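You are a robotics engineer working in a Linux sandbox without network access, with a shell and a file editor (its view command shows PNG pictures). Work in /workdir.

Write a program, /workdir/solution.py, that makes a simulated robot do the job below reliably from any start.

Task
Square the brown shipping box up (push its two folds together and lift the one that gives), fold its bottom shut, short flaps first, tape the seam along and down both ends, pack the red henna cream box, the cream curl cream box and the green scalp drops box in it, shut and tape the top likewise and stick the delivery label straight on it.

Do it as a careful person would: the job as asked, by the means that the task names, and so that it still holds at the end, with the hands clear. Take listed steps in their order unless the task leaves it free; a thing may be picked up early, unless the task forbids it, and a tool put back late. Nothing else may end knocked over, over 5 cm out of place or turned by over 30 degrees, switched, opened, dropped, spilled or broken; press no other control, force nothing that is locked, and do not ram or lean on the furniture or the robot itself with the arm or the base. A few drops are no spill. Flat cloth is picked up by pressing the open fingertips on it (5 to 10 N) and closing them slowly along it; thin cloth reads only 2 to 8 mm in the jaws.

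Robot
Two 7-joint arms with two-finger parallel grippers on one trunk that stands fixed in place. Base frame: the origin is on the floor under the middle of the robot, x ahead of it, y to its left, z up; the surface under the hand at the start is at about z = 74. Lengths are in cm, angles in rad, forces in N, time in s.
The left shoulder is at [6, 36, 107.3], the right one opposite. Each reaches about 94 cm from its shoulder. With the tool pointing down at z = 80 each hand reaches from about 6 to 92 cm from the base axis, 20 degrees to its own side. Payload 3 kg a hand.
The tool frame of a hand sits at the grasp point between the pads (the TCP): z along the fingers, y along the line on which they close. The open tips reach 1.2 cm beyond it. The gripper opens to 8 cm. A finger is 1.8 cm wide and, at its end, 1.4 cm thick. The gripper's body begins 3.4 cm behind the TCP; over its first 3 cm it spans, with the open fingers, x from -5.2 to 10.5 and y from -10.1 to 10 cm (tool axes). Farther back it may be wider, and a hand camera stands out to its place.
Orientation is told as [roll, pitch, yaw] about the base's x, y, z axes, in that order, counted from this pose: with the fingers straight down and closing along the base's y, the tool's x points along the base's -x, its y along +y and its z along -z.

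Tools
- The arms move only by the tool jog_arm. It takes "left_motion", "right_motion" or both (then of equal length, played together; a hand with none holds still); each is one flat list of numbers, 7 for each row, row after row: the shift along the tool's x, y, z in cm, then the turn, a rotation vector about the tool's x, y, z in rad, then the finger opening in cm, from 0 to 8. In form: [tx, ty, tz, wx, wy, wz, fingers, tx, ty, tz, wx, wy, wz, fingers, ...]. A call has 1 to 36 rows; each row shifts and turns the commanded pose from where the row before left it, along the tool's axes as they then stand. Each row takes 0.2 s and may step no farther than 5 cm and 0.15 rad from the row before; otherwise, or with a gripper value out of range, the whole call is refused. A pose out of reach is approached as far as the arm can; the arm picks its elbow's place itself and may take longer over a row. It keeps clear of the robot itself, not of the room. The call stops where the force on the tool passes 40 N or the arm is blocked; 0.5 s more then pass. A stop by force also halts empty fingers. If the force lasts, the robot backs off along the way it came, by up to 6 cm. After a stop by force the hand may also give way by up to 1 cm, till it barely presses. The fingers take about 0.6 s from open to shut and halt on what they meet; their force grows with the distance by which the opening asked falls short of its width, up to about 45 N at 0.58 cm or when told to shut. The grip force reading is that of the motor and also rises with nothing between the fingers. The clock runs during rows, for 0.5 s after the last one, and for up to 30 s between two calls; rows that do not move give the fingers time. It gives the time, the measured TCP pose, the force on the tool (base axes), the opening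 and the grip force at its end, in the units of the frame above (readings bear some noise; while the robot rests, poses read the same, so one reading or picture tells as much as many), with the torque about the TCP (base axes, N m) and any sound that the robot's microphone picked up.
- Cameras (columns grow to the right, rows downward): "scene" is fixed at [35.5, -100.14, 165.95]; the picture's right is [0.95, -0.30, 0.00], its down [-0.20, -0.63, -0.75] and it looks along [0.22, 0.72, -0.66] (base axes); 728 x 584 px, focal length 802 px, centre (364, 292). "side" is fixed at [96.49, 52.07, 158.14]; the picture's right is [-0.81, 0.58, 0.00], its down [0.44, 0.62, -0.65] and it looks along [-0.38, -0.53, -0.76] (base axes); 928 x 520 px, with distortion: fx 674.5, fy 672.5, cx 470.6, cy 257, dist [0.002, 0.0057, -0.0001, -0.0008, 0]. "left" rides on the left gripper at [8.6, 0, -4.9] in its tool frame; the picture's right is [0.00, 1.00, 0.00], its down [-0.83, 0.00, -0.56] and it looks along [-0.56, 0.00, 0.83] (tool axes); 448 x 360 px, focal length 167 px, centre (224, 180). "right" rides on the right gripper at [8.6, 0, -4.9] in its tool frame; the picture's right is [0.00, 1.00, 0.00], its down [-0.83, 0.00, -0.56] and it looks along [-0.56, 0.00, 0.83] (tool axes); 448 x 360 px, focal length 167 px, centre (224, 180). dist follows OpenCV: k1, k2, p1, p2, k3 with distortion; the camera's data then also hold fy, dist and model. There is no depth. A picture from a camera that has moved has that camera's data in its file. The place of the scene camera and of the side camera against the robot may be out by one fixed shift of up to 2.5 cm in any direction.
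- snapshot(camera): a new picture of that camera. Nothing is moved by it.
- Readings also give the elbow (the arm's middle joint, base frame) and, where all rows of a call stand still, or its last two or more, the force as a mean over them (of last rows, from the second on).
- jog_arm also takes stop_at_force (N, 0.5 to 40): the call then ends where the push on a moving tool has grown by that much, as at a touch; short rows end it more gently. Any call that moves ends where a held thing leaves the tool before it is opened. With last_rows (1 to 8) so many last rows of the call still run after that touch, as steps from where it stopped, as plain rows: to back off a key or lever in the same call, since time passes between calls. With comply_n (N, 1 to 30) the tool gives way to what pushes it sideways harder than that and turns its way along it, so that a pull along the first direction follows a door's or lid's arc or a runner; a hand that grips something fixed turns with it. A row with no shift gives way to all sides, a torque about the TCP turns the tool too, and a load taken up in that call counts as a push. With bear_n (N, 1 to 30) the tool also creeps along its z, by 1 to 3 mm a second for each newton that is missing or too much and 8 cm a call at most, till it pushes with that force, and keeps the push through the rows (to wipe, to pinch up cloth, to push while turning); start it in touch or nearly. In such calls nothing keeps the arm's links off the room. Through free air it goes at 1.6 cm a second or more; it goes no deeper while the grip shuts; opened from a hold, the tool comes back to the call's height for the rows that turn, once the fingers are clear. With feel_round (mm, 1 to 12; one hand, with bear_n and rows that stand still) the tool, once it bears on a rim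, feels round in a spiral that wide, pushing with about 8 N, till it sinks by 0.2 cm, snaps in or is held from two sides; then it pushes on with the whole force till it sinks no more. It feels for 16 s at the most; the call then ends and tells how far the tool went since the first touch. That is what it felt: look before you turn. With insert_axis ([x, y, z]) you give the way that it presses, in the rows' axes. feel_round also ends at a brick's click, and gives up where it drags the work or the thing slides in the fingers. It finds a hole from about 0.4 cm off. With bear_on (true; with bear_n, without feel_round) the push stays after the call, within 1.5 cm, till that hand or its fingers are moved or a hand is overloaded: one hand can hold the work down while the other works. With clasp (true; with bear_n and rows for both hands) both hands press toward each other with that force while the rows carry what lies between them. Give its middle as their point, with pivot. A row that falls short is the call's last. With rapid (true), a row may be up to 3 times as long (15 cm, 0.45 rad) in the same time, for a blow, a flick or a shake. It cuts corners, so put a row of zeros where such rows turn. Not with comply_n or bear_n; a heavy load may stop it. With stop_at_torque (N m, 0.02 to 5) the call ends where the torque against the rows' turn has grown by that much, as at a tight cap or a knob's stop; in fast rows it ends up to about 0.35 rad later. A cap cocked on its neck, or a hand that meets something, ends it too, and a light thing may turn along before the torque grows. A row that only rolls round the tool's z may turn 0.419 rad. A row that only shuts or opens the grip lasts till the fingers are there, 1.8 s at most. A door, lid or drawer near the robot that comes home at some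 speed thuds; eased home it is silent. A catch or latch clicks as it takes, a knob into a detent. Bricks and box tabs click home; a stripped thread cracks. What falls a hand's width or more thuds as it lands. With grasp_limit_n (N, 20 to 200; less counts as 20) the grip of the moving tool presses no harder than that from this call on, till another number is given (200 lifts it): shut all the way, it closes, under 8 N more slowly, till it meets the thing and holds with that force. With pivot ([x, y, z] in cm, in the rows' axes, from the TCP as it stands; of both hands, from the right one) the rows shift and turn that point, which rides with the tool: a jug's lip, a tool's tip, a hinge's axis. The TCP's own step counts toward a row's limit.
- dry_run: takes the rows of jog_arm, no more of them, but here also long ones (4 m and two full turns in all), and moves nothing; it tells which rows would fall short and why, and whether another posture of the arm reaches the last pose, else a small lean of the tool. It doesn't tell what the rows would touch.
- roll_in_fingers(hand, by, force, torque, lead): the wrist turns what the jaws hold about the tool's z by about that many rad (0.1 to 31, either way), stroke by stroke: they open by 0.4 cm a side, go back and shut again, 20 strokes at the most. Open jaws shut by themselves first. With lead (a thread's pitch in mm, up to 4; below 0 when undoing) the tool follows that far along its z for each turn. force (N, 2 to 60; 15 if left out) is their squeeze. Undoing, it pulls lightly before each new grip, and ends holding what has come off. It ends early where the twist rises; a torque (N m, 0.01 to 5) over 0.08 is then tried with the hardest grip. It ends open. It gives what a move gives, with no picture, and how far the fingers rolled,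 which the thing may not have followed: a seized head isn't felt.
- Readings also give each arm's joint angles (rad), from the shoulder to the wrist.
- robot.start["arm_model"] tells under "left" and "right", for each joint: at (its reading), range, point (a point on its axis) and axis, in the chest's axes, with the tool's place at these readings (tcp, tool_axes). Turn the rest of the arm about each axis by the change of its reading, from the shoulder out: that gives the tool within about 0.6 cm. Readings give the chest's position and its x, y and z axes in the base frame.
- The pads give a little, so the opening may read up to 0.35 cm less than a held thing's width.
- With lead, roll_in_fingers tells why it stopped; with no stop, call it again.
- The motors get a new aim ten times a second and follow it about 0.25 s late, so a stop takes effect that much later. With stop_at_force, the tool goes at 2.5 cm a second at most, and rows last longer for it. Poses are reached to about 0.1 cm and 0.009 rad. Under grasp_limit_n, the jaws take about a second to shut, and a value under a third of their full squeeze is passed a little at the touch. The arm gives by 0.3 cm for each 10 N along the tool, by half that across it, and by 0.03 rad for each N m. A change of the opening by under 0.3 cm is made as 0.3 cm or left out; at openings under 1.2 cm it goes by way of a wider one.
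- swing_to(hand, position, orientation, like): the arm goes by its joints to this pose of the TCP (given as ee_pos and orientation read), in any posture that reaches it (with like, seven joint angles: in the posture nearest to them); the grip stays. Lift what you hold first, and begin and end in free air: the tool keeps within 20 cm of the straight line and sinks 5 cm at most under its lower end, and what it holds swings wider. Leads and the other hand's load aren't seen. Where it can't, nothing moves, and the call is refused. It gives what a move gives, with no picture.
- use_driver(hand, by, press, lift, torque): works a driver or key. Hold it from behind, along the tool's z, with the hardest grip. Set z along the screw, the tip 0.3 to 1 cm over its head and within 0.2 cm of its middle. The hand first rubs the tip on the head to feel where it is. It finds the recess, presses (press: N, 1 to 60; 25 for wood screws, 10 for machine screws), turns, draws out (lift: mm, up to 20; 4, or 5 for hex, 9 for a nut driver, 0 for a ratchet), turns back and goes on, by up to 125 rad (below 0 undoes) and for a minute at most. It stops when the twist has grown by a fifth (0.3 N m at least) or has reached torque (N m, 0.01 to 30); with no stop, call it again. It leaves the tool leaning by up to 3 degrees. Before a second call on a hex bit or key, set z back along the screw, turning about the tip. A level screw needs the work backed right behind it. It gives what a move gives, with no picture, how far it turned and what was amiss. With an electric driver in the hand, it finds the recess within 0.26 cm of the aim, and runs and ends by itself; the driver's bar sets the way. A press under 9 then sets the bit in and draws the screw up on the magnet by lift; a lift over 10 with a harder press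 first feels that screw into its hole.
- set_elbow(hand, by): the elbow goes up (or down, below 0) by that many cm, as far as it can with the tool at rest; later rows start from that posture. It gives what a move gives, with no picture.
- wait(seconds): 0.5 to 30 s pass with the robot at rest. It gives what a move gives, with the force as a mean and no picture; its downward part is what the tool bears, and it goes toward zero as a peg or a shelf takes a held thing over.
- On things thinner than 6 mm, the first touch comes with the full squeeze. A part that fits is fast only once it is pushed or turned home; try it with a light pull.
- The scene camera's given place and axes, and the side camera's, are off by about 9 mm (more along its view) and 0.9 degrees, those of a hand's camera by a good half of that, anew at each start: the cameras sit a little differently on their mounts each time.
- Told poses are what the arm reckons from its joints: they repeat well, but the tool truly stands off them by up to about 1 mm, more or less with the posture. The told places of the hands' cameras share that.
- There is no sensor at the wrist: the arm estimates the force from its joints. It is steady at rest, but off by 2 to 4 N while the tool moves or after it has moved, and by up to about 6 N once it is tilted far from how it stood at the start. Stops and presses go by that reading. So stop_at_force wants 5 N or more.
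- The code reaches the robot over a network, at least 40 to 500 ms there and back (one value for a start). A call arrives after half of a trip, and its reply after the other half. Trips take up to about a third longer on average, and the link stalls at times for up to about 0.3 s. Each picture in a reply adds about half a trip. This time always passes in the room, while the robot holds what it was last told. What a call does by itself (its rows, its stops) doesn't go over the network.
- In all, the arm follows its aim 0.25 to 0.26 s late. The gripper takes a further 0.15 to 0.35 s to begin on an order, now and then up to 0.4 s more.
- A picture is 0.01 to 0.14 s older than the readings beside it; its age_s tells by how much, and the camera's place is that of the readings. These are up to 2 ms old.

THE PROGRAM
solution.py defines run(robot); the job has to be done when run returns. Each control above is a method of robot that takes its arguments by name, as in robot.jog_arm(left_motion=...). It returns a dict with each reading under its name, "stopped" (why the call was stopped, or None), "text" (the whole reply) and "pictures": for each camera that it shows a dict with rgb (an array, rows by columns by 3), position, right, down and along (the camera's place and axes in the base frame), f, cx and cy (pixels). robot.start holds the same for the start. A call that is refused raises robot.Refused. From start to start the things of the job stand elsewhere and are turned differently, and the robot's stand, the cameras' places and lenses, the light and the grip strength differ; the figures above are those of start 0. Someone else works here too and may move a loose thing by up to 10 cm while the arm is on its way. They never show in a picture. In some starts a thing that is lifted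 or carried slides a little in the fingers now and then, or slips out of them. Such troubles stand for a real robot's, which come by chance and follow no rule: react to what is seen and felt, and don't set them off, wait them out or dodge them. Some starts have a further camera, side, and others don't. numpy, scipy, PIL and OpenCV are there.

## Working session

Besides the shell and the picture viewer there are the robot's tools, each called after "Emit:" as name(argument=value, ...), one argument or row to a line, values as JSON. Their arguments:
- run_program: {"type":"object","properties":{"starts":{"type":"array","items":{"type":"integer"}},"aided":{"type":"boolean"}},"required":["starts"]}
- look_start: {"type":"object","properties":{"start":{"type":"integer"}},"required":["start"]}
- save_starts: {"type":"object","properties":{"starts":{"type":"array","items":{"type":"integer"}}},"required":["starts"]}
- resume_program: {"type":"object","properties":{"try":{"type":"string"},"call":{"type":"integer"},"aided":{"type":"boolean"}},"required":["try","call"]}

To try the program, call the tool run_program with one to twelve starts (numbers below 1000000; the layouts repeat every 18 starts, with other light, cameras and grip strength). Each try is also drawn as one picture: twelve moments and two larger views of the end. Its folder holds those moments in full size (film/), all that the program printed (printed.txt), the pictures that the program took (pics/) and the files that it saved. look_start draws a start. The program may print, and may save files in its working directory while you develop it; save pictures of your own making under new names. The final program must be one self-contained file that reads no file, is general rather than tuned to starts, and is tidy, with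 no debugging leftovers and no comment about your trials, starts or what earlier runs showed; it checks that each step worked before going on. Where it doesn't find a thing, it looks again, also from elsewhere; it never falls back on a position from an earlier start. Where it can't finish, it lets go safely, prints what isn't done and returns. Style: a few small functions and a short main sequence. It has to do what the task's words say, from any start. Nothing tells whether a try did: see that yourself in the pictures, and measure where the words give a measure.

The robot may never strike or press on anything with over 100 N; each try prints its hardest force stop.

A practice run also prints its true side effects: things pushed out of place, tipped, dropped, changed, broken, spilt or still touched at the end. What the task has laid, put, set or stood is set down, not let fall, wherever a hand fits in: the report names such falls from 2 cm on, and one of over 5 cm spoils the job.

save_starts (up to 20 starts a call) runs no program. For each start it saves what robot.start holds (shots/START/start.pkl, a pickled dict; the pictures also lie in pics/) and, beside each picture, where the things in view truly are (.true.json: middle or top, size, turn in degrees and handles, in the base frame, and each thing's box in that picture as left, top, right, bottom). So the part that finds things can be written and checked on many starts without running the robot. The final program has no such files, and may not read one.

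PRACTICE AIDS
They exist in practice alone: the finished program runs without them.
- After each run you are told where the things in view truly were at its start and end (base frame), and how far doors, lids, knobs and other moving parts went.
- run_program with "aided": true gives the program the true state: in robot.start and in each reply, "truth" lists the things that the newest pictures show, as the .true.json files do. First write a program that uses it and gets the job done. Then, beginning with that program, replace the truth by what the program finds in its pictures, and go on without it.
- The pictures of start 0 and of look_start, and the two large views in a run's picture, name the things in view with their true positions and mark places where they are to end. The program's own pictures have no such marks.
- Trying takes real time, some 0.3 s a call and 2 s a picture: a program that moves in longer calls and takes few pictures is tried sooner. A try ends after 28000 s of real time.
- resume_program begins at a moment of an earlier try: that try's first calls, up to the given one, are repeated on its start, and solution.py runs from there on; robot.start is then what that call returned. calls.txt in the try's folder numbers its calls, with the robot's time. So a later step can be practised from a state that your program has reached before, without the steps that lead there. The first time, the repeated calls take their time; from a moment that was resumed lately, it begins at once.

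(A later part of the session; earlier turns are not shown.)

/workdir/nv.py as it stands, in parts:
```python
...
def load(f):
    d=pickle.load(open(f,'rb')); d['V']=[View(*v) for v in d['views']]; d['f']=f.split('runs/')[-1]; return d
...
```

Emit:
run_program(
  starts=[13,14,16,12,8,6,1,3],
  aided=true,
)

```text
start 13: the program ran to its end; ended at 420 s after 275 calls; force stops 0; side effects: none; picture: runs/063_start13/film.png
truly, at the start (base frame, cm): brown shipping box middle [59.2, -21.8, 74.2], turned -1.0 degrees; red henna cream box middle [48.0, 1.5, 75.8], turned 91.0 degrees; brown shipping box inside top [59.1, -26.3, 82.8], turned -1.0 degrees; cream curl cream box middle [72.3, 10.1, 75.9], turned -93.0 degrees; green scalp drops box middle [49.9, 19.4, 75.8], turned -23.0 degrees; delivery label middle [68.7, -0.5, 81.5], turned -88.0 degrees; brown shipping box left wall middle [55.7, -21.8, 74.9], turned to 2.0 degrees (shut 90.0, open 0.0); brown shipping box left bottom flap middle [55.6, -30.8, 74.9], turned to 0.0 degrees (shut 90.0, open 0.0); brown shipping box front bottom flap middle [59.1, -31.2, 74.2], turned to 0.0 degrees (shut 90.0, open 0.0); brown shipping box left top flap middle [55.8, -12.8, 74.9], turned to 0.0 degrees (shut 90.0, open 0.0); brown shipping box front top flap middle [59.3, -12.5, 74.2], turned to 0.0 degrees (shut 90.0, open 0.0); brown shipping box back wall middle [76.2, -22.0, 75.2], turned to 178.0 degrees (shut 90.0, open 0.0); brown shipping box back bottom flap middle [76.1, -31.4, 75.2], turned to 0.0 degrees (shut 90.0, open 0.0); brown shipping box back top flap middle [76.3, -12.7, 75.2], turned to 0.0 degrees (shut 90.0, open 0.0); label feeder middle [71.3, -0.4, 77.7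], turned -88.0 degrees; brown shipping box right bottom flap middle [79.6, -31.1, 74.5], turned to -0.0 degrees (shut 90.0, open 0.0)
truly, at the end (base frame, cm): brown shipping box middle [49.9, -28.3, 87.6], turned 30.0 degrees; red henna cream box middle [60.9, 18.9, 75.8], turned -30.0 degrees; brown shipping box inside top [45.5, -20.8, 92.1], turned 30.0 degrees; cream curl cream box middle [72.3, 10.1, 75.9], turned -93.0 degrees; green scalp drops box middle [49.9, 19.4, 75.8], turned -23.0 degrees; delivery label middle [68.7, -0.5, 81.5], turned -88.0 degrees; brown shipping box front bottom flap middle [48.3, -25.5, 95.6], turned to 48.8 degrees (shut 90.0, open 0.0); brown shipping box left bottom flap middle [39.0, -24.7, 91.7], turned to 98.9 degrees (shut 90.0, open 0.0); brown shipping box left wall middle [35.3, -26.7, 87.6], turned to 87.7 degrees (shut 90.0, open 0.0); brown shipping box back bottom flap middle [43.4, -15.7, 95.6], turned to 48.1 degrees (shut 90.0, open 0.0); brown shipping box front top flap middle [49.9, -28.3, 78.3], turned to 0.5 degrees (shut 90.0, open 0.0); brown shipping box right bottom flap middle [52.6, -16.5, 91.7], turned to 98.9 degrees (shut 90.0, open 0.0); brown shipping box left top flap middle [35.3, -26.7, 78.7], turned to 0.0 degrees (shut 90.0, open 0.0); brown shipping box right wall middle [56.4, -14.5, 87.6], turned to 87.7 degrees (shut 90.0, open 0.0); brown shipping box back wall middle [41.8, -12.9, 87.6], turned to 92.3 degrees (shut 90.0, open 0.0); red tape gun middle [72.6, -62.1, 76.9], turned 4.0 degrees
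truly, parts that move: brown shipping box left wall turns from 90 (shut) to 0 (open) degrees: 2 at the start, 2 to 97.4 on the way, 87.7 at the end; brown shipping box left bottom flap turns from 90 (shut) to 0 (open) degrees: 0 at the start, 0 to 146.4 on the way, 98.9 at the end; brown shipping box front bottom flap turns from 90 (shut) to 0 (open) degrees: 0 at the start, -4.7 to 87.6 on the way, 48.8 at the end; brown shipping box left top flap turns from 90 (shut) to 0 (open) degrees: 0 at the start, 0 to 0 on the way, 0 at the end; brown shipping box front top flap turns from 90 (shut) to 0 (open) degrees: 0 at the start, -0.1 to 1.1 on the way, 0.5 at the end; brown shipping box back wall turns from 90 (shut) to 0 (open) degrees: 178 at the start, 82.6 to 178 on the way, 92.3 at the end; brown shipping box back bottom flap turns from 90 (shut) to 0 (open) degrees: 0 at the start, -6.2 to 86.5 on the way, 48.1 at the end; brown shipping box back top flap turns from 90 (shut) to 0 (open) degrees: 0 at the start, 0 to 1.5 on the way, 1 at the end
step 5 call 135 trouble: the tape gun has slid in the fingers
step 5 call 178 trouble: the tape gun has slid in the fingers
step 5 call 221 trouble: the tape gun has slid in the fingers
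step 5 call 264 trouble: the tape gun has slid in the fingers
FAILED 5 taping the bottom call 275

start 14: the program ran to its end; ended at 548 s after 304 calls; force stops 1, the hardest at 40 N; side effects: none; picture: runs/063_start14/film.png
truly, at the start (base frame, cm): brown shipping box middle [61.5, -28.6, 74.2], turned -104.0 degrees; red henna cream box middle [65.0, -9.7, 75.8], turned 92.0 degrees; brown shipping box inside top [57.2, -27.5, 82.8], turned -104.0 degrees; cream curl cream box middle [46.5, -3.3, 75.9], turned 152.0 degrees; green scalp drops box middle [47.0, 15.0, 75.8], turned 117.0 degrees; delivery label middle [68.4, 7.3, 81.5], turned -80.0 degrees; brown shipping box back bottom flap middle [48.2, -42.7, 75.2], turned to 0.0 degrees (shut 90.0, open 0.0); brown shipping box right bottom flap middle [47.7, -46.2, 74.5], turned to -0.0 degrees (shut 90.0, open 0.0); brown shipping box back wall middle [57.3, -45.0, 75.2], turned to 178.0 degrees (shut 90.0, open 0.0); brown shipping box front bottom flap middle [52.4, -26.2, 74.2], turned to 0.0 degrees (shut 90.0, open 0.0); brown shipping box right wall middle [56.5, -48.4, 74.5], turned to 2.0 degrees (shut 90.0, open 0.0); brown shipping box left bottom flap middle [53.7, -22.9, 74.9], turned to 0.0 degrees (shut 90.0, open 0.0); brown shipping box left wall middle [62.4, -25.2, 74.9], turned to 2.0 degrees (shut 90.0, open 0.0); brown shipping box back top flap middle [66.4, -47.3, 75.2], turned to 0.0 degrees (shut 90.0, open 0.0); brown shipping box right top flap middle [65.2, -50.6, 74.5], turned to -0.0 degrees (shut 90.0, open 0.0); label feeder middle [70.9, 7.7, 77.7], turned -80.0 degrees
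truly, at the end (base frame, cm): brown shipping box middle [53.0, -27.3, 87.6], turned 30.0 degrees; red henna cream box middle [33.8, 17.7, 75.8], turned 120.0 degrees; brown shipping box inside top [48.7, -19.8, 92.1], turned 30.0 degrees; cream curl cream box middle [58.0, 20.6, 75.9], turned -150.0 degrees; green scalp drops box middle [46.3, 17.5, 75.8], turned 108.0 degrees; delivery label middle [68.4, 7.3, 81.5], turned -80.0 degrees; brown shipping box front bottom flap middle [51.4, -24.5, 95.6], turned to 48.7 degrees (shut 90.0, open 0.0); brown shipping box left bottom flap middle [42.2, -23.7, 92.4], turned to 89.6 degrees (shut 90.0, open 0.0); brown shipping box left wall middle [38.4, -25.7, 87.6], turned to 87.7 degrees (shut 90.0, open 0.0); brown shipping box back bottom flap middle [46.5, -14.7, 95.6], turned to 48.2 degrees (shut 90.0, open 0.0); brown shipping box front top flap middle [53.0, -27.2, 78.3], turned to 1.1 degrees (shut 90.0, open 0.0); brown shipping box right bottom flap middle [55.7, -15.5, 92.2], turned to 91.8 degrees (shut 90.0, open 0.0); brown shipping box left top flap middle [38.5, -25.6, 78.7], turned to 1.1 degrees (shut 90.0, open 0.0); red tape gun middle [25.9, -56.4, 76.7], turned 85.0 degrees; brown shipping box back wall middle [44.9, -11.9, 87.6], turned to 92.3 degrees (shut 90.0, open 0.0); brown shipping box right wall middle [59.5, -13.5, 87.6], turned to 87.7 degrees (shut 90.0, open 0.0)
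truly, parts that move: brown shipping box back bottom flap turns from 90 (shut) to 0 (open) degrees: 0 at the start, -4.7 to 86.1 on the way, 48.2 at the end; brown shipping box right bottom flap turns from 90 (shut) to 0 (open) degrees: -0 at the start, -0.2 to 145.3 on the way, 91.8 at the end; brown shipping box back wall turns from 90 (shut) to 0 (open) degrees: 178 at the start, 83.6 to 178 on the way, 92.3 at the end; brown shipping box front bottom flap turns from 90 (shut) to 0 (open) degrees: 0 at the start, -5 to 86.7 on the way, 48.7 at the end; brown shipping box right wall turns from 90 (shut) to 0 (open) degrees: 2 at the start, 2 to 96.4 on the way, 87.7 at the end; brown shipping box left bottom flap turns from 90 (shut) to 0 (open) degrees: 0 at the start, 0 to 144 on the way, 89.6 at the end; brown shipping box left wall turns from 90 (shut) to 0 (open) degrees: 2 at the start, 2 to 96.4 on the way, 87.7 at the end; brown shipping box back top flap turns from 90 (shut) to 0 (open) degrees: 0 at the start, 0 to 1.3 on the way, 0.7 at the end
step 1 call 41 trouble: the red slipped out of the hand
step 2 call 99 trouble: stopped in row 36 (left hand): the force on the tool passed its limit at 40 N (the readings are from after the stop); the commanded pose is now the measured one
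step 5 call 181 trouble: the tape gun has slid in the fingers
trouble: the gun slipped out of the hand
step 5 call 219 trouble: the gun was not found
step 5 call 253 trouble: the gun was not found
step 5 call 293 trouble: the tape gun has slid in the fingers
FAILED 5 taping the bottom call 304

start 16: the program ran to its end; ended at 510 s after 338 calls; force stops 0; side effects: none; picture: runs/063_start16/film.png
truly, at the start (base frame, cm): brown shipping box middle [67.2, -32.0, 74.2], turned -72.0 degrees; red henna cream box middle [61.1, -10.7, 75.8], turned -95.0 degrees; brown shipping box inside top [63.0, -33.4, 82.8], turned -72.0 degrees; cream curl cream box middle [57.1, 3.3, 75.9], turned -81.0 degrees; green scalp drops box middle [77.8, 7.4, 75.8], turned -11.0 degrees; delivery label middle [86.2, -8.3, 81.5], turned -78.0 degrees; brown shipping box left bottom flap middle [57.5, -31.5, 74.9], turned to 0.0 degrees (shut 90.0, open 0.0); brown shipping box front bottom flap middle [58.3, -34.9, 74.2], turned to 0.0 degrees (shut 90.0, open 0.0); brown shipping box left wall middle [66.1, -28.7, 74.9], turned to 2.0 degrees (shut 90.0, open 0.0); brown shipping box left top flap middle [74.6, -25.9, 74.9], turned to 0.0 degrees (shut 90.0, open 0.0); brown shipping box back bottom flap middle [63.6, -51.1, 75.2], turned to 0.0 degrees (shut 90.0, open 0.0); brown shipping box front top flap middle [76.1, -29.1, 74.2], turned to 0.0 degrees (shut 90.0, open 0.0); brown shipping box back wall middle [72.5, -48.1, 75.2], turned to 178.0 degrees (shut 90.0, open 0.0); brown shipping box right bottom flap middle [65.1, -54.3, 74.5], turned to -0.0 degrees (shut 90.0, open 0.0); brown shipping box right wall middle [73.6, -51.5, 74.5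], turned to 2.0 degrees (shut 90.0, open 0.0); brown shipping box back top flap middle [81.4, -45.2, 75.2], turned to 0.0 degrees (shut 90.0, open 0.0)
truly, at the end (base frame, cm): brown shipping box middle [56.0, -22.9, 87.6], turned 30.0 degrees; red henna cream box middle [61.0, 22.3, 75.8], turned -149.0 degrees; brown shipping box inside top [51.7, -15.3, 92.1], turned 30.0 degrees; cream curl cream box middle [52.0, 19.2, 75.9], turned -150.0 degrees; green scalp drops box middle [41.6, 17.5, 75.8], turned 30.0 degrees; delivery label middle [86.2, -8.3, 81.5], turned -78.0 degrees; brown shipping box front bottom flap middle [54.4, -20.1, 95.6], turned to 48.1 degrees (shut 90.0, open 0.0); brown shipping box left bottom flap middle [45.2, -19.3, 91.8], turned to 97.4 degrees (shut 90.0, open 0.0); brown shipping box left wall middle [41.4, -21.3, 87.6], turned to 87.7 degrees (shut 90.0, open 0.0); brown shipping box back bottom flap middle [49.5, -10.2, 95.7], turned to 46.3 degrees (shut 90.0, open 0.0); brown shipping box back wall middle [47.9, -7.5, 87.6], turned to 92.3 degrees (shut 90.0, open 0.0); brown shipping box front top flap middle [56.0, -22.8, 78.3], turned to 1.0 degrees (shut 90.0, open 0.0); brown shipping box left top flap middle [41.4, -21.3, 78.7], turned to 0.0 degrees (shut 90.0, open 0.0); brown shipping box right bottom flap middle [58.7, -11.1, 91.8], turned to 97.4 degrees (shut 90.0, open 0.0); brown shipping box right wall middle [62.5, -9.1, 87.6], turned to 87.7 degrees (shut 90.0, open 0.0); brown shipping box back top flap middle [47.9, -7.6, 78.3], turned to 0.8 degrees (shut 90.0, open 0.0)
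truly, parts that move: brown shipping box left bottom flap turns from 90 (shut) to 0 (open) degrees: 0 at the start, 0 to 143.6 on the way, 97.4 at the end; brown shipping box front bottom flap turns from 90 (shut) to 0 (open) degrees: 0 at the start, -4.6 to 86.4 on the way, 48.1 at the end; brown shipping box left wall turns from 90 (shut) to 0 (open) degrees: 2 at the start, 2 to 97.1 on the way, 87.7 at the end; brown shipping box left top flap turns from 90 (shut) to 0 (open) degrees: 0 at the start, 0 to 0 on the way, 0 at the end; brown shipping box back bottom flap turns from 90 (shut) to 0 (open) degrees: 0 at the start, -5.8 to 83.6 on the way, 46.3 at the end; brown shipping box front top flap turns from 90 (shut) to 0 (open) degrees: 0 at the start, -0.2 to 1.2 on the way, 1 at the end; brown shipping box back wall turns from 90 (shut) to 0 (open) degrees: 178 at the start, 82.9 to 178 on the way, 92.3 at the end; brown shipping box right bottom flap turns from 90 (shut) to 0 (open) degrees: -0 at the start, -0 to 144.5 on the way, 97.4 at the end
step 0 call 15 trouble: not everything on the table was recognised
step 5 call 198 trouble: the tape gun has slid in the fingers
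step 5 call 241 trouble: the tape gun has slid in the fingers
step 5 call 284 trouble: the tape gun has slid in the fingers
step 5 call 327 trouble: the tape gun has slid in the fingers
FAILED 5 taping the bottom call 338

start 12: the program ran to its end; ended at 931 s after 441 calls; force stops 1, the hardest at 40 N; side effects: none; picture: runs/063_start12/film.png
truly, at the start (base frame, cm): brown shipping box middle [54.1, -9.5, 74.2], turned -71.0 degrees; red henna cream box middle [65.4, 13.2, 75.8], turned -95.0 degrees; brown shipping box inside top [49.9, -10.9, 82.8], turned -71.0 degrees; cream curl cream box middle [37.2, 13.4, 75.9], turned -18.0 degrees; green scalp drops box middle [67.4, 26.5, 75.8], turned 94.0 degrees; delivery label middle [79.1, 12.4, 81.5], turned -90.0 degrees; brown shipping box left bottom flap middle [44.4, -9.1, 74.9], turned to 0.0 degrees (shut 90.0, open 0.0); brown shipping box front bottom flap middle [45.2, -12.6, 74.2], turned to 0.0 degrees (shut 90.0, open 0.0); brown shipping box left wall middle [52.9, -6.1, 74.9], turned to 2.0 degrees (shut 90.0, open 0.0); brown shipping box back bottom flap middle [50.9, -28.6, 75.2], turned to 0.0 degrees (shut 90.0, open 0.0); brown shipping box back wall middle [59.7, -25.5, 75.2], turned to 178.0 degrees (shut 90.0, open 0.0); brown shipping box left top flap middle [61.4, -3.2, 74.9], turned to 0.0 degrees (shut 90.0, open 0.0); brown shipping box front top flap middle [62.9, -6.4, 74.2], turned to 0.0 degrees (shut 90.0, open 0.0); brown shipping box right bottom flap middle [52.4, -31.8, 74.5], turned to -0.0 degrees (shut 90.0, open 0.0); brown shipping box right wall middle [60.9, -28.8, 74.5], turned to 2.0 degrees (shut 90.0, open 0.0); brown shipping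 box back top flap middle [68.6, -22.4, 75.2], turned to 0.0 degrees (shut 90.0, open 0.0)
truly, at the end (base frame, cm): brown shipping box middle [48.9, -21.4, 79.2], turned 154.0 degrees; red henna cream box middle [52.6, -13.5, 80.1], turned 155.0 degrees; brown shipping box inside top [52.6, -13.6, 74.8], turned 154.0 degrees; cream curl cream box middle [54.7, -14.3, 76.5], turned -26.0 degrees; green scalp drops box middle [49.8, -12.2, 76.4], turned 155.0 degrees; delivery label middle [51.1, -17.4, 84.5], turned -115.0 degrees; brown shipping box front top flap middle [50.7, -17.5, 84.3], turned to 90.2 degrees (shut 90.0, open 0.0); brown shipping box left top flap middle [59.6, -17.0, 83.9], turned to 89.9 degrees (shut 90.0, open 0.0); brown shipping box back top flap middle [54.3, -9.6, 84.3], turned to 90.2 degrees (shut 90.0, open 0.0); brown shipping box right top flap middle [45.5, -10.1, 83.9], turned to 89.9 degrees (shut 90.0, open 0.0); brown shipping box back wall middle [56.2, -5.7, 79.2], turned to 90.7 degrees (shut 90.0, open 0.0); brown shipping box left wall middle [63.5, -18.8, 79.2], turned to 89.3 degrees (shut 90.0, open 0.0); brown shipping box right wall middle [41.6, -8.3, 79.2], turned to 89.3 degrees (shut 90.0, open 0.0); red tape gun middle [77.4, -51.9, 76.9], turned 1.0 degrees
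truly, parts that move: brown shipping box left bottom flap turns from 90 (shut) to 0 (open) degrees: 0 at the start, 0 to 146.4 on the way, 89.7 at the end; brown shipping box front bottom flap turns from 90 (shut) to 0 (open) degrees: 0 at the start, -4.7 to 90.3 on the way, 90 at the end; brown shipping box left wall turns from 90 (shut) to 0 (open) degrees: 2 at the start, 2 to 97.3 on the way, 89.3 at the end; brown shipping box back bottom flap turns from 90 (shut) to 0 (open) degrees: 0 at the start, -5.7 to 90.3 on the way, 90 at the end; brown shipping box back wall turns from 90 (shut) to 0 (open) degrees: 178 at the start, 82.7 to 178 on the way, 90.7 at the end; brown shipping box left top flap turns from 90 (shut) to 0 (open) degrees: 0 at the start, -0.4 to 148.6 on the way, 89.9 at the end; brown shipping box front top flap turns from 90 (shut) to 0 (open) degrees: 0 at the start, -0.5 to 90.3 on the way, 90.2 at the end; brown shipping box right bottom flap turns from 90 (shut) to 0 (open) degrees: -0 at the start, -0 to 146.5 on the way, 89.7 at the end
step 5 call 107 trouble: the tape gun has slid in the fingers
step 9 call 267 trouble: stopped in row 2 (left hand): the force on the tool passed its limit at 40 N (the readings are from after the stop); the commanded pose is now the measured one
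done 441 930.7

start 8: the program ran to its end; ended at 1181 s after 591 calls; force stops 0; side effects: none; picture: runs/063_start8/film.png
truly, at the start (base frame, cm): red henna cream box middle [77.5, 14.9, 75.8], turned -92.0 degrees; brown shipping box inside top [60.0, -21.6, 82.8], turned -142.0 degrees; cream curl cream box middle [63.4, -0.3, 75.9], turned -105.0 degrees; green scalp drops box middle [59.2, 12.4, 75.8], turned 29.0 degrees; delivery label middle [89.0, -1.5, 81.5], turned -66.0 degrees; brown shipping box back wall middle [49.5, -35.6, 75.2], turned to 178.0 degrees (shut 90.0, open 0.0); brown shipping box right wall middle [46.7, -37.8, 74.5], turned to 2.0 degrees (shut 90.0, open 0.0); brown shipping box back top flap middle [55.3, -43.0, 75.2], turned to 0.0 degrees (shut 90.0, open 0.0); brown shipping box back bottom flap middle [43.6, -28.2, 75.2], turned to 0.0 degrees (shut 90.0, open 0.0); brown shipping box right top flap middle [52.3, -44.8, 74.5], turned to -0.0 degrees (shut 90.0, open 0.0); brown shipping box right bottom flap middle [41.1, -30.7, 74.5], turned to -0.0 degrees (shut 90.0, open 0.0); brown shipping box front top flap middle [68.6, -32.4, 74.2], turned to 0.0 degrees (shut 90.0, open 0.0); brown shipping box left wall middle [65.5, -22.9, 74.9], turned to 2.0 degrees (shut 90.0, open 0.0); brown shipping box front bottom flap middle [57.0, -17.7, 74.2], turned to 0.0 degrees (shut 90.0, open 0.0); brown shipping box left top flap middle [71.1, -29.9, 74.9], turned to 0.0 degrees (shut 90.0, open 0.0); brown shipping box left bottom flap middle [59.9, -15.8, 74.9], turned to 0.0 degrees (shut 90.0, open 0.0)
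truly, at the end (base frame, cm): brown shipping box middle [46.3, -22.5, 79.2], turned 145.0 degrees; red henna cream box middle [51.5, -15.3, 80.1], turned -34.0 degrees; brown shipping box inside top [51.2, -15.4, 74.8], turned 145.0 degrees; cream curl cream box middle [53.0, -16.2, 76.5], turned 143.0 degrees; green scalp drops box middle [48.2, -13.4, 76.5], turned -36.0 degrees; delivery label middle [89.0, -1.5, 81.5], turned -66.0 degrees; brown shipping box front top flap middle [48.7, -19.0, 84.3], turned to 89.7 degrees (shut 90.0, open 0.0); brown shipping box left top flap middle [57.5, -19.9, 83.9], turned to 89.7 degrees (shut 90.0, open 0.0); brown shipping box left wall middle [61.1, -22.3, 79.2], turned to 88.9 degrees (shut 90.0, open 0.0); brown shipping box right top flap middle [44.7, -10.7, 83.9], turned to 89.7 degrees (shut 90.0, open 0.0); red tape gun middle [73.1, -62.3, 76.9], turned 11.0 degrees; brown shipping box back top flap middle [53.5, -11.6, 84.3], turned to 89.8 degrees (shut 90.0, open 0.0); brown shipping box right wall middle [41.1, -8.3, 79.2], turned to 88.9 degrees (shut 90.0, open 0.0); brown shipping box back wall middle [55.9, -8.1, 79.2], turned to 91.1 degrees (shut 90.0, open 0.0); brown shipping box front bottom flap middle [48.7, -19.0, 74.2], turned to 90.0 degrees (shut 90.0, open 0.0); brown shipping box left bottom flap middle [57.5, -19.9, 74.5], turned to 89.7 degrees (shut 90.0, open 0.0)
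truly, parts that move: brown shipping box back wall turns from 90 (shut) to 0 (open) degrees: 178 at the start, 84 to 178 on the way, 91.1 at the end; brown shipping box right wall turns from 90 (shut) to 0 (open) degrees: 2 at the start, 2 to 96 on the way, 88.9 at the end; brown shipping box back top flap turns from 90 (shut) to 0 (open) degrees: 0 at the start, -2.3 to 90.3 on the way, 89.8 at the end; brown shipping box back bottom flap turns from 90 (shut) to 0 (open) degrees: 0 at the start, -4.4 to 90.3 on the way, 90 at the end; brown shipping box right top flap turns from 90 (shut) to 0 (open) degrees: -0 at the start, -0 to 150.5 on the way, 89.7 at the end; brown shipping box right bottom flap turns from 90 (shut) to 0 (open) degrees: -0 at the start, -0 to 145.6 on the way, 89.7 at the end; brown shipping box front top flap turns from 90 (shut) to 0 (open) degrees: 0 at the start, -0.5 to 90.2 on the way, 89.7 at the end; brown shipping box left wall turns from 90 (shut) to 0 (open) degrees: 2 at the start, 2 to 96.1 on the way, 88.9 at the end
step 5 call 176 trouble: the tape does not run along the seam and down both ends
step 7 call 278 trouble: the green was not found
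step 9 call 361 trouble: the red slipped out of the hand
step 11 call 480 trouble: the tape does not run along the seam and down both ends
step 12 call 556 trouble: a pose is out of reach
step 12 call 566 trouble: a pose is out of reach
step 12 call 576 trouble: a pose is out of reach
step 12 call 586 trouble: a pose is out of reach
FAILED 12 the label call 591

start 6: the program ran to its end; ended at 608 s after 344 calls; force stops 0; side effects: none; picture: runs/063_start6/film.png
truly, at the start (base frame, cm): red henna cream box middle [67.5, -5.2, 75.8], turned -112.0 degrees; brown shipping box inside top [73.9, -28.3, 82.8], turned 165.0 degrees; cream curl cream box middle [52.9, 6.6, 75.9], turned 174.0 degrees; green scalp drops box middle [58.5, 23.1, 75.8], turned 142.0 degrees; delivery label middle [80.2, 2.8, 81.5], turned -93.0 degrees; brown shipping box back wall middle [56.4, -28.3, 75.2], turned to 178.0 degrees (shut 90.0, open 0.0); brown shipping box back top flap middle [54.0, -37.4, 75.2], turned to 0.0 degrees (shut 90.0, open 0.0); brown shipping box right wall middle [53.0, -27.4, 74.5], turned to 2.0 degrees (shut 90.0, open 0.0); brown shipping box right top flap middle [50.7, -36.1, 74.5], turned to -0.0 degrees (shut 90.0, open 0.0); brown shipping box back bottom flap middle [58.7, -19.2, 75.2], turned to 0.0 degrees (shut 90.0, open 0.0); brown shipping box right bottom flap middle [55.2, -18.7, 74.5], turned to -0.0 degrees (shut 90.0, open 0.0); brown shipping box front top flap middle [70.4, -41.7, 74.2], turned to 0.0 degrees (shut 90.0, open 0.0); brown shipping box left wall middle [76.2, -33.5, 74.9], turned to 2.0 degrees (shut 90.0, open 0.0); brown shipping box left top flap middle [73.9, -42.2, 74.9], turned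 to 0.0 degrees (shut 90.0, open 0.0); brown shipping box front bottom flap middle [75.2, -23.5, 74.2], turned to 0.0 degrees (shut 90.0, open 0.0); brown shipping box left bottom flap middle [78.5, -24.8, 74.9], turned to 0.0 degrees (shut 90.0, open 0.0)
truly, at the end (base frame, cm): brown shipping box middle [53.0, -24.6, 87.6], turned 30.0 degrees; red henna cream box middle [65.5, 17.5, 75.8], turned -30.0 degrees; brown shipping box inside top [48.6, -17.1, 92.1], turned 30.0 degrees; cream curl cream box middle [47.5, 19.0, 75.9], turned 180.0 degrees; green scalp drops box middle [58.5, 23.1, 75.8], turned 142.0 degrees; delivery label middle [80.2, 2.8, 81.5], turned -93.0 degrees; brown shipping box front bottom flap middle [51.3, -21.7, 95.4], turned to 51.4 degrees (shut 90.0, open 0.0); brown shipping box left bottom flap middle [42.2, -21.0, 92.0], turned to 93.8 degrees (shut 90.0, open 0.0); brown shipping box left wall middle [38.4, -23.0, 87.6], turned to 87.7 degrees (shut 90.0, open 0.0); brown shipping box back bottom flap middle [46.6, -12.2, 95.4], turned to 52.1 degrees (shut 90.0, open 0.0); brown shipping box front top flap middle [53.0, -24.6, 78.3], turned to 0.2 degrees (shut 90.0, open 0.0); brown shipping box right bottom flap middle [55.7, -12.9, 92.0], turned to 94.8 degrees (shut 90.0, open 0.0); brown shipping box left top flap middle [38.4, -23.0, 78.7], turned to 0.0 degrees (shut 90.0, open 0.0); brown shipping box back wall middle [44.9, -9.3, 87.6], turned to 92.3 degrees (shut 90.0, open 0.0); red tape gun middle [71.7, -58.6, 76.9], turned 32.0 degrees; brown shipping box right wall middle [59.5, -10.8, 87.6], turned to 87.7 degrees (shut 90.0, open 0.0)
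truly, parts that move: brown shipping box back wall turns from 90 (shut) to 0 (open) degrees: 178 at the start, 82.8 to 178 on the way, 92.3 at the end; brown shipping box back top flap turns from 90 (shut) to 0 (open) degrees: 0 at the start, 0 to 1.5 on the way, 0.6 at the end; brown shipping box right wall turns from 90 (shut) to 0 (open) degrees: 2 at the start, 2 to 97.2 on the way, 87.7 at the end; brown shipping box right top flap turns from 90 (shut) to 0 (open) degrees: -0 at the start, -0 to -0 on the way, -0 at the end; brown shipping box back bottom flap turns from 90 (shut) to 0 (open) degrees: 0 at the start, -5.7 to 89.1 on the way, 52.1 at the end; brown shipping box right bottom flap turns from 90 (shut) to 0 (open) degrees: -0 at the start, -0 to 148.2 on the way, 94.8 at the end; brown shipping box front top flap turns from 90 (shut) to 0 (open) degrees: 0 at the start, 0 to 1.1 on the way, 0.2 at the end; brown shipping box left wall turns from 90 (shut) to 0 (open) degrees: 2 at the start, 2 to 97.2 on the way, 87.7 at the end
step 0 call 15 trouble: not everything on the table was recognised
step 5 call 177 trouble: the tape gun has slid in the fingers
step 5 call 235 trouble: the box could not be brought into place
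step 5 call 287 trouble: the box could not be brought into place
step 5 call 339 trouble: the box could not be brought into place
FAILED 5 taping the bottom call 344

start 1: the program ran to its end; ended at 1010 s after 548 calls; force stops 4, the hardest at 59 N; side effects: none; picture: runs/063_start1/film.png
truly, at the start (base frame, cm): brown shipping box middle [69.0, -17.9, 74.2], turned -93.0 degrees; red henna cream box middle [62.5, 2.3, 75.8], turned 80.0 degrees; brown shipping box inside top [64.6, -17.7, 82.8], turned -93.0 degrees; cream curl cream box middle [41.1, -1.3, 75.9], turned 84.0 degrees; green scalp drops box middle [51.5, 15.9, 75.8], turned -81.0 degrees; delivery label middle [81.5, 8.8, 81.5], turned -119.0 degrees; brown shipping box back bottom flap middle [58.7, -34.3, 75.2], turned to 0.0 degrees (shut 90.0, open 0.0); brown shipping box back wall middle [68.1, -34.9, 75.2], turned to 178.0 degrees (shut 90.0, open 0.0); brown shipping box right bottom flap middle [58.9, -37.9, 74.5], turned to -0.0 degrees (shut 90.0, open 0.0); brown shipping box right wall middle [67.9, -38.4, 74.5], turned to 2.0 degrees (shut 90.0, open 0.0); brown shipping box front bottom flap middle [59.7, -17.4, 74.2], turned to 0.0 degrees (shut 90.0, open 0.0); brown shipping box back top flap middle [77.4, -35.4, 75.2], turned to 0.0 degrees (shut 90.0, open 0.0); brown shipping box left bottom flap middle [60.3, -13.9, 74.9], turned to 0.0 degrees (shut 90.0, open 0.0); brown shipping box left wall middle [69.2, -14.4, 74.9], turned to 2.0 degrees (shut 90.0, open 0.0); brown shipping box right top flap middle [76.8, -38.9, 74.5], turned to -0.0 degrees (shut 90.0, open 0.0); brown shipping box front top flap middle [78.4, -18.5, 74.2],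 turned to 0.0 degrees (shut 90.0, open 0.0)
truly, at the end (base frame, cm): brown shipping box middle [49.3, -21.5, 79.2], turned 154.0 degrees; red henna cream box middle [52.7, -13.6, 80.1], turned -23.0 degrees; brown shipping box inside top [53.1, -13.6, 74.8], turned 154.0 degrees; cream curl cream box middle [55.0, -14.2, 76.5], turned -25.0 degrees; green scalp drops box middle [49.8, -11.7, 76.5], turned 156.0 degrees; delivery label middle [51.4, -17.3, 84.5], turned -116.0 degrees; brown shipping box front top flap middle [51.2, -17.6, 84.3], turned to 90.2 degrees (shut 90.0, open 0.0); brown shipping box left top flap middle [59.8, -17.0, 83.9], turned to 90.0 degrees (shut 90.0, open 0.0); brown shipping box back top flap middle [54.4, -9.4, 84.3], turned to 90.2 degrees (shut 90.0, open 0.0); brown shipping box right top flap middle [45.7, -9.9, 83.9], turned to 90.0 degrees (shut 90.0, open 0.0); brown shipping box back wall middle [56.2, -5.5, 79.2], turned to 92.3 degrees (shut 90.0, open 0.0); brown shipping box left wall middle [63.8, -18.8, 79.2], turned to 87.7 degrees (shut 90.0, open 0.0); brown shipping box right wall middle [41.8, -8.2, 79.2], turned to 87.7 degrees (shut 90.0, open 0.0)
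truly, parts that move: brown shipping box back bottom flap turns from 90 (shut) to 0 (open) degrees: 0 at the start, -5.4 to 90.3 on the way, 90 at the end; brown shipping box back wall turns from 90 (shut) to 0 (open) degrees: 178 at the start, 82.9 to 178 on the way, 92.3 at the end; brown shipping box right bottom flap turns from 90 (shut) to 0 (open) degrees: -0 at the start, -0 to 148.9 on the way, 89.7 at the end; brown shipping box right wall turns from 90 (shut) to 0 (open) degrees: 2 at the start, 2 to 97.1 on the way, 87.7 at the end; brown shipping box front bottom flap turns from 90 (shut) to 0 (open) degrees: 0 at the start, -4.5 to 90.2 on the way, 90 at the end; brown shipping box back top flap turns from 90 (shut) to 0 (open) degrees: 0 at the start, -1.5 to 90.3 on the way, 90.2 at the end; brown shipping box left bottom flap turns from 90 (shut) to 0 (open) degrees: 0 at the start, 0 to 148.2 on the way, 89.7 at the end; brown shipping box left wall turns from 90 (shut) to 0 (open) degrees: 2 at the start, 2 to 97.1 on the way, 87.7 at the end
step 8 call 244 trouble: stopped in row 6 (left hand): the force on the tool passed its limit at 59 N (the readings are from after the stop); the commanded pose is now the measured one
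step 8 call 279 trouble: stopped in row 6 (left hand): the force on the tool passed its limit at 50 N (the readings are from after the stop); the commanded pose is now the measured one
step 8 call 314 trouble: stopped in row 6 (left hand): the force on the tool passed its limit at 46 N (the readings are from after the stop); the commanded pose is now the measured one
step 9 call 385 trouble: the red slipped out of the hand
done 548 1009.8

start 3: the program ran to its end; ended at 526 s after 299 calls; force stops 0; side effects: none; picture: runs/063_start3/film.png
truly, at the start (base frame, cm): red henna cream box middle [58.5, 1.8, 75.8], turned -82.0 degrees; brown shipping box inside top [61.9, -10.3, 82.8], turned -169.0 degrees; cream curl cream box middle [47.7, 14.0, 75.9], turned 38.0 degrees; green scalp drops box middle [67.9, 13.2, 75.8], turned 25.0 degrees; delivery label middle [77.9, 1.1, 81.5], turned -84.0 degrees; brown shipping box left top flap middle [67.9, -22.9, 74.9], turned to 0.0 degrees (shut 90.0, open 0.0); brown shipping box front top flap middle [64.5, -23.9, 74.2], turned to 0.0 degrees (shut 90.0, open 0.0); brown shipping box left wall middle [66.2, -14.0, 74.9], turned to 2.0 degrees (shut 90.0, open 0.0); brown shipping box back top flap middle [47.9, -27.2, 75.2], turned to 0.0 degrees (shut 90.0, open 0.0); brown shipping box back wall middle [46.1, -18.0, 75.2], turned to 178.0 degrees (shut 90.0, open 0.0); brown shipping box left bottom flap middle [64.5, -5.2, 74.9], turned to 0.0 degrees (shut 90.0, open 0.0); brown shipping box front bottom flap middle [61.0, -5.5, 74.2], turned to 0.0 degrees (shut 90.0, open 0.0); brown shipping box right top flap middle [44.4, -27.5, 74.5], turned to -0.0 degrees (shut 90.0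, open 0.0); brown shipping box right wall middle [42.6, -18.6, 74.5], turned to 2.0 degrees (shut 90.0, open 0.0); brown shipping box back bottom flap middle [44.3, -8.8, 75.2], turned to 0.0 degrees (shut 90.0, open 0.0); brown shipping box right bottom flap middle [40.9, -9.8, 74.5], turned to -0.0 degrees (shut 90.0, open 0.0)
truly, at the end (base frame, cm): brown shipping box middle [54.3, -22.6, 87.6], turned 30.0 degrees; red henna cream box middle [43.0, 19.2, 75.8], turned -180.0 degrees; brown shipping box inside top [50.0, -15.1, 92.1], turned 30.0 degrees; cream curl cream box middle [52.0, 17.5, 75.9], turned 0.0 degrees; green scalp drops box middle [67.9, 13.2, 75.8], turned 25.0 degrees; delivery label middle [78.1, 1.1, 82.5], turned -84.0 degrees; brown shipping box front bottom flap middle [52.7, -19.8, 95.5], turned to 49.0 degrees (shut 90.0, open 0.0); brown shipping box left bottom flap middle [43.5, -19.0, 91.7], turned to 98.1 degrees (shut 90.0, open 0.0); brown shipping box left wall middle [39.7, -21.0, 87.6], turned to 87.7 degrees (shut 90.0, open 0.0); brown shipping box back bottom flap middle [47.8, -10.0, 95.6], turned to 47.7 degrees (shut 90.0, open 0.0); brown shipping box back wall middle [46.2, -7.3, 87.6], turned to 92.3 degrees (shut 90.0, open 0.0); brown shipping box front top flap middle [54.3, -22.6, 78.3], turned to 1.1 degrees (shut 90.0, open 0.0); brown shipping box right bottom flap middle [57.1, -10.9, 91.7], turned to 98.7 degrees (shut 90.0, open 0.0); brown shipping box left top flap middle [39.7, -21.1, 78.7], turned to -1.2 degrees (shut 90.0, open 0.0); brown shipping box right wall middle [60.9, -8.9, 87.6], turned to 87.7 degrees (shut 90.0, open 0.0); brown shipping box back top flap middle [46.3, -7.3, 78.3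], turned to 1.0 degrees (shut 90.0, open 0.0)
truly, parts that move: brown shipping box left top flap turns from 90 (shut) to 0 (open) degrees: 0 at the start, -1.3 to 1.5 on the way, -1.2 at the end; brown shipping box front top flap turns from 90 (shut) to 0 (open) degrees: 0 at the start, 0 to 1.2 on the way, 1.1 at the end; brown shipping box left wall turns from 90 (shut) to 0 (open) degrees: 2 at the start, 2 to 96.2 on the way, 87.7 at the end; brown shipping box back top flap turns from 90 (shut) to 0 (open) degrees: 0 at the start, 0 to 1.3 on the way, 1 at the end; brown shipping box back wall turns from 90 (shut) to 0 (open) degrees: 178 at the start, 83.8 to 178 on the way, 92.3 at the end; brown shipping box left bottom flap turns from 90 (shut) to 0 (open) degrees: 0 at the start, 0 to 145.1 on the way, 98.1 at the end; brown shipping box front bottom flap turns from 90 (shut) to 0 (open) degrees: 0 at the start, -4.9 to 87.2 on the way, 49 at the end; brown shipping box right top flap turns from 90 (shut) to 0 (open) degrees: -0 at the start, -0 to -0 on the way, -0 at the end
step 0 call 15 trouble: not everything on the table was recognised
step 5 call 159 trouble: the tape gun has slid in the fingers
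step 5 call 202 trouble: the tape gun has slid in the fingers
step 5 call 245 trouble: the tape gun has slid in the fingers
step 5 call 288 trouble: the tape gun has slid in the fingers
FAILED 5 taping the bottom call 299
```

```bash
cd /workdir
for s in 13 14 16 12 8 6 1 3; do echo "S$s"; awk '/ H /{match($0,/ H [-0-9.,]+ t[0-9]+/); h=substr($0,RSTART,RLENGTH); c=$1} /^    handle/{printf "%s%s=%.2f; ", c, h, $2} END{print ""}' runs/063_start$s/log.txt; done
```

```text
S13
#134 H -4.8,1.7,3.3 t34=0.92; #177 H -4.9,1.8,3.3 t34=0.93; #220 H -5.0,1.7,3.3 t34=0.93; #263 H -4.8,1.7,3.4 t34=0.89; 
S14
#180 H -4.6,1.7,3.4 t34=0.99; #292 H -4.2,-1.7,4.1 t144=0.92; 
S16
#197 H -4.9,1.8,2.6 t29=0.91; #240 H -4.8,1.7,2.8 t29=0.91; #283 H -4.8,1.7,3.2 t34=0.96; #326 H -4.9,1.8,2.4 t26=0.87; 
S12
#106 H -5.1,1.8,2.5 t27=0.44; #149 H -5.4,1.8,0 t1=0.01; #153 H -5.3,1.7,0 t90=0.01; #370 H -5.5,1.8,-0.1 t0=0.00; #374 H -5.4,1.8,-0.1 t90=0.01; 
S8
#149 H -5.4,1.7,0 t1=0.01; #153 H -5.3,1.7,0.1 t90=0.02; #212 H -5.7,1.7,-0.1 t0=0.01; #216 H -5.6,1.8,0 t90=0.02; #453 H -5.3,1.7,0.2 t0=0.01; #457 H -5.2,1.7,0.3 t90=0.02; #516 H -5.5,1.7,0.1 t0=0.01; #520 H -5.4,1.8,0.2 t90=0.02; 
S6
#172 H -5.4,1.8,0 t1=0.02; #176 H -4.8,1.7,2.8 t118=0.63; 
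S1
#138 H -5.4,1.7,0 t1=0.01; #142 H -5.5,1.7,-0.1 t90=0.02; #477 H -5.4,1.7,0 t1=0.01; #481 H -5.5,1.7,0 t90=0.02; 
S3
#158 H -4.6,1.7,3.4 t35=0.92; #201 H -4.7,1.8,3.3 t34=0.92; #244 H -4.9,1.8,3.2 t32=0.70; #287 H -4.7,1.8,3.4 t35=0.93; 
```

```bash
cd /workdir; python3 - <<'E'
import json,glob
T=json.load(open(glob.glob('shots/0/pics/*scene*.true.json')[0]))
T=T if isinstance(T,list) else T.get('things',T)
for t in T:
    if 'gun' in t['name'] or 'tape' in t['name']: print(t)
E
grep -E "taped|heard|tape:" runs/063_start8/log.txt | sed 's/ jog_  */ /; s/ g8.0//g; s/ e 0,0,0 / /g' | cut -c1-175 | head -42; ls runs/063_start13/pics | sed -n '30,60p' | tr '\n' ' '; grep -n "close_in\|take_gun" runs/063_start13/log.txt | sed -n '/^2[0-9][0-9]/p' | cut -c1-90 | head
```

```text
{'name': 'red tape gun', 'centre': [67.0, -59.2, 76.9], 'size': [30.7, 12.5, 5.8], 'yaw': 2.0, 'tilt': 0, 'foot_top_z': [74.0, 79.8], 'handles': [[57.7, -61.2, 76.9]], 'box': [484, 527, 649, 584]}
#138 tape:1022 swin  |l 48.0,25.0,108.0 e  F 1,-1,-2
#139 tape:1022 swin  |r 48.0,-48.0,108.1 e  F 0,1,0
#151 tape:1024 |l 45.5,-19.1,99.6 e 0.1,-0.1,0 F 0,0,0 |r 58.0,-52.0,104.0 F -1,1,-4 g2.2 H -5.4,1.7,0 t0 || W=88 bb=49 fb=49 lb=93 rb=94
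#152 tape:1025 |l 45.5,-19.2,94.2 e 0.2,-0.1,0.6 F -2,0,12 g7.9 H -5.4,1.7,0 t0 || W=88 rb=94
#153 tape:1026 |r 68.1,-5.6,108.0 e -0.1,0.1,0.1 F 3,-1,-5 g2.2 H -5.3,1.7,0.1 t90
#155 tape:1028 |r 66.6,-6.6,108.0 e 0.1,0.1,0.2 F 7,2,-5 g2.2 !! heard: rip H -5.3,1.9,0 t90
#156 tape:1029 |r 56.7,-12.4,113.8 e 0,0,0.1 F 4,-1,-3 g2.2 !! heard: rip, snap H -5.4,1.7,0.1 t90 || W=88 rb=92
#157 tape:1031 |l 48.4,-8.4,95.1 F 2,1,-2 !! heard: rip H -5.4,1.7,0 t90 || W=88 bt=2 rb=92
#158 tape:1032 |l 48.5,-8.4,94.3 e 0.1,0,0.7 F 1,1,14 H -5.4,1.7,0 t90 || W=88 rb=92
#159 tape:1033 |r 30.4,-27.8,106.4 e -0.1,-0.1,0 F 0,-2,-6 g2.2 !! heard: rip, rip, rip, rip H -5.5,1.5,0 t90 || W=88
#160 tape:1033 |r 29.0,-28.5,101.2 e -0.2,-0.1,0 F -1,-2,-4 g2.2 !! heard: rip H -5.6,1.4,0 t90
#161 tape:1035 |r 33.6,-25.9,115.2 e -0.1,-0.1,0.1 F 3,0,-6 g2.2 !! heard: snap H -5.6,1.7,0 t90
#162 tape:1038 |l 42.2,2.3,108.7 e 0,0,0.1 F 0,-1,-1 |r 54.0,-39.5,115.3 e -0.1,-0.1,-0.1 F 3,0,-5 g2.2 H -5.5,1.7,0 t90
#172 check_tape:1058 |l 33.2,-23.7,106.7 F 0,0,-2 |r 48.0,-48.0,108.0 F 1,-1,0
#173 check_tape:1059 snap left
#174 check_tape:1060 |l 41.1,1.9,108.7 e -0.1,0,0 F 0,1,-1 |r 72.1,-11.0,106.8 e -0.1,0.1,0.1 F 1,0,2
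#175 check_tape:1061 snap right
#176 check_tape:1062 |r 72.9,-28.0,108.7 e 0,0.1,0 F -1,1,0
    taped False True True rip rip snap rip rip rip rip rip rip snap
XX check_tape:1065 <- tape:1040 Trouble('the tape does not run along the seam and down both ends')
#201 tape:1022 swin  |l 48.0,25.0,108.0 e  F 0,-2,0
#202 tape:1022 swin  |r 48.0,-48.0,108.0 e  F 0,0,1
#214 tape:1024 |l 45.3,-18.8,99.9 e 0,0,0.2 F 0,-2,0 |r 57.9,-52.0,103.9 e -0.1,0,-0.1 F 1,0,-3 g2.2 H -5.7,1.7,-0.1 t0
#215 tape:1025 |l 45.4,-18.9,94.2 e 0,-0.1,0.6 F 0,1,8 H -5.7,1.7,-0.1 t0 || W=88 ft=2 B 57.3,-22.0,87.6 y30 t90
#216 tape:1026 |r 68.0,-5.4,108.0 F 2,0,-5 g2.2 H -5.6,1.8,0 t90 || W=88 ft=2 B 57.3,-22.1,87.6 y30 t90
#218 tape:1028 |r 66.5,-6.3,107.8 e 0.1,0,0.1 F 8,1,-5 g2.2 !! heard: rip H -5.6,1.9,-0.1 t90 || W=88 ft=2 B 57.2,-22.1,87.6 y30 t90
#219 tape:1029 |r 56.6,-12.1,114.1 e -0.1,0,0.3 F 4,0,4 g2.2 !! heard: rip, rip, rip H -5.7,1.8,0 t90
#220 tape:1031 |l 48.4,-8.3,95.3 e 0,-0.1,0.2 F 0,1,-2 H -5.7,1.8,-0.1 t90 || W=88 B 57.2,-22.1,87.6 y30 t90
#221 tape:1032 |l 48.3,-8.3,94.3 e -0.1,-0.2,0.7 F -1,0,8 H -5.6,1.7,-0.1 t90 || W=88 B 57.3,-22.2,87.6 y30 t90
#222 tape:1033 |r 30.4,-27.6,106.5 e -0.2,-0.1,0 F 1,-2,-5 g2.2 !! heard: rip, rip, rip, rip H -5.8,1.5,-0.1 t90 || W=88 B 57.5,-22.1,87.6 y31 t90
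#223 tape:1033 |r 29.0,-28.4,101.3 e -0.2,0,0.1 F -2,-3,-5 g2.3 !! heard: rip H -5.9,1.4,-0.1 t90 || W=88 B 57.5,-22.0,87.6 y31 t90
#224 tape:1035 |r 33.7,-25.7,115.2 e -0.1,0,0.1 F 2,-1,-5 g2.2 !! heard: snap H -5.8,1.6,-0.1 t90
#225 tape:1038 |l 42.0,2.6,108.7 e 0,0.1,0 F 0,-0,-2 |r 54.1,-39.2,115.3 e -0.1,-0.1,-0.1 F 2,-1,-6 g2.2 H -5.8,1.6,-0.1 t90 || W=88 B 57.4,-22.0,87.6 y31 t90
#235 check_tape:1058 |l 33.4,-23.9,106.8 e 0,0,0.1 F 0,-2,-2 |r 47.9,-48.1,108.0 e -0.1,-0.1,0 F 1,-1,0
#236 check_tape:1059 snap left
#237 check_tape:1060 |l 41.2,1.9,108.8 e 0,0.1,0.1 F -1,-0,-2 |r 72.1,-11.2,106.6 e -0.1,-0.2,0 F 1,0,1
#238 check_tape:1061 snap right
#239 check_tape:1062 |r 73.0,-28.1,108.7 e -0.1,-0.1,0 F 1,1,0
    taped True True True rip rip snap rip rip rip rip rip rip snap rip rip rip rip rip rip rip rip rip snap
#442 tape:1022 swin  |l 48.0,25.0,108.0 e  F 0,-1,-1
#443 tape:1022 swin  |r 48.0,-48.0,108.0 e  F 0,1,0
#455 tape:1024 |l 45.6,-18.6,91.1 e 0,0,-0.1 F 1,-1,-1 |r 58.1,-52.0,104.1 e 0.1,0,0.1 F 0,1,-3 g2.2 H -5.2,1.7,0.2 t0 || W=89 bt=49 ft=48 lt=88 rt=88 B 57.9,-21.8,79.2 y-151 
023_left.png 025_left.json 025_left.png 037_left.json 037_left.png 042_right.json 042_right.png 045_right.json 045_right.png 053_right.json 053_right.png 057_right.json 057_right.png 060_right.json 060_right.png 068_right.json 068_right.png 071_left.json 071_left.png 072_right.json 072_right.png 075_left.json 075_left.png 076_right.json 076_right.png 093_left.json 093_left.png 094_right.json 094_right.png 108_left.json 108_left.png 205:#168 close_in:678 jog_  |r 48.0,-48.0,108.0 e 0,0.1,0 F 0,2,1 g8.0
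206:#169 close_in:681 jog_  |r 66.7,-64.0,98.8 e 0,0.1,-0.1 F -1,3,2 g6.0 || W=88 bb=48 fb
207:#170 close_in:682 snap right
209:#171 close_in:681 jog_  |r 66.6,-64.0,85.9 e 0,0,0 F 0,2,1 g6.0
210:#172 close_in:682 snap right
212:#173 take_gun:992 jog_  |r 66.4,-64.1,80.5 e -0.1,0.1,0 F 1,2,1 g6.0 || W=88 bb=48 rb=
213:#174 take_gun:993 jog_  |r 66.4,-64.1,76.8 e 0,0.1,-0.1 F 0,2,2 g6.0
214:#175 take_gun:995 jog_  |r 66.4,-64.1,76.8 e 0,0.1,-0.1 F 1,2,2 g2.2
216:#177 take_gun:999 jog_  |r 66.3,-64.1,88.0 e -0.1,0.1,0 F 1,3,-2 g2.2 H -4.9,1.8,3.3 t
219:XX check_gun:983 <- take_gun:1000 <- tape:1023 Trouble('the tape gun has slid in the f
```

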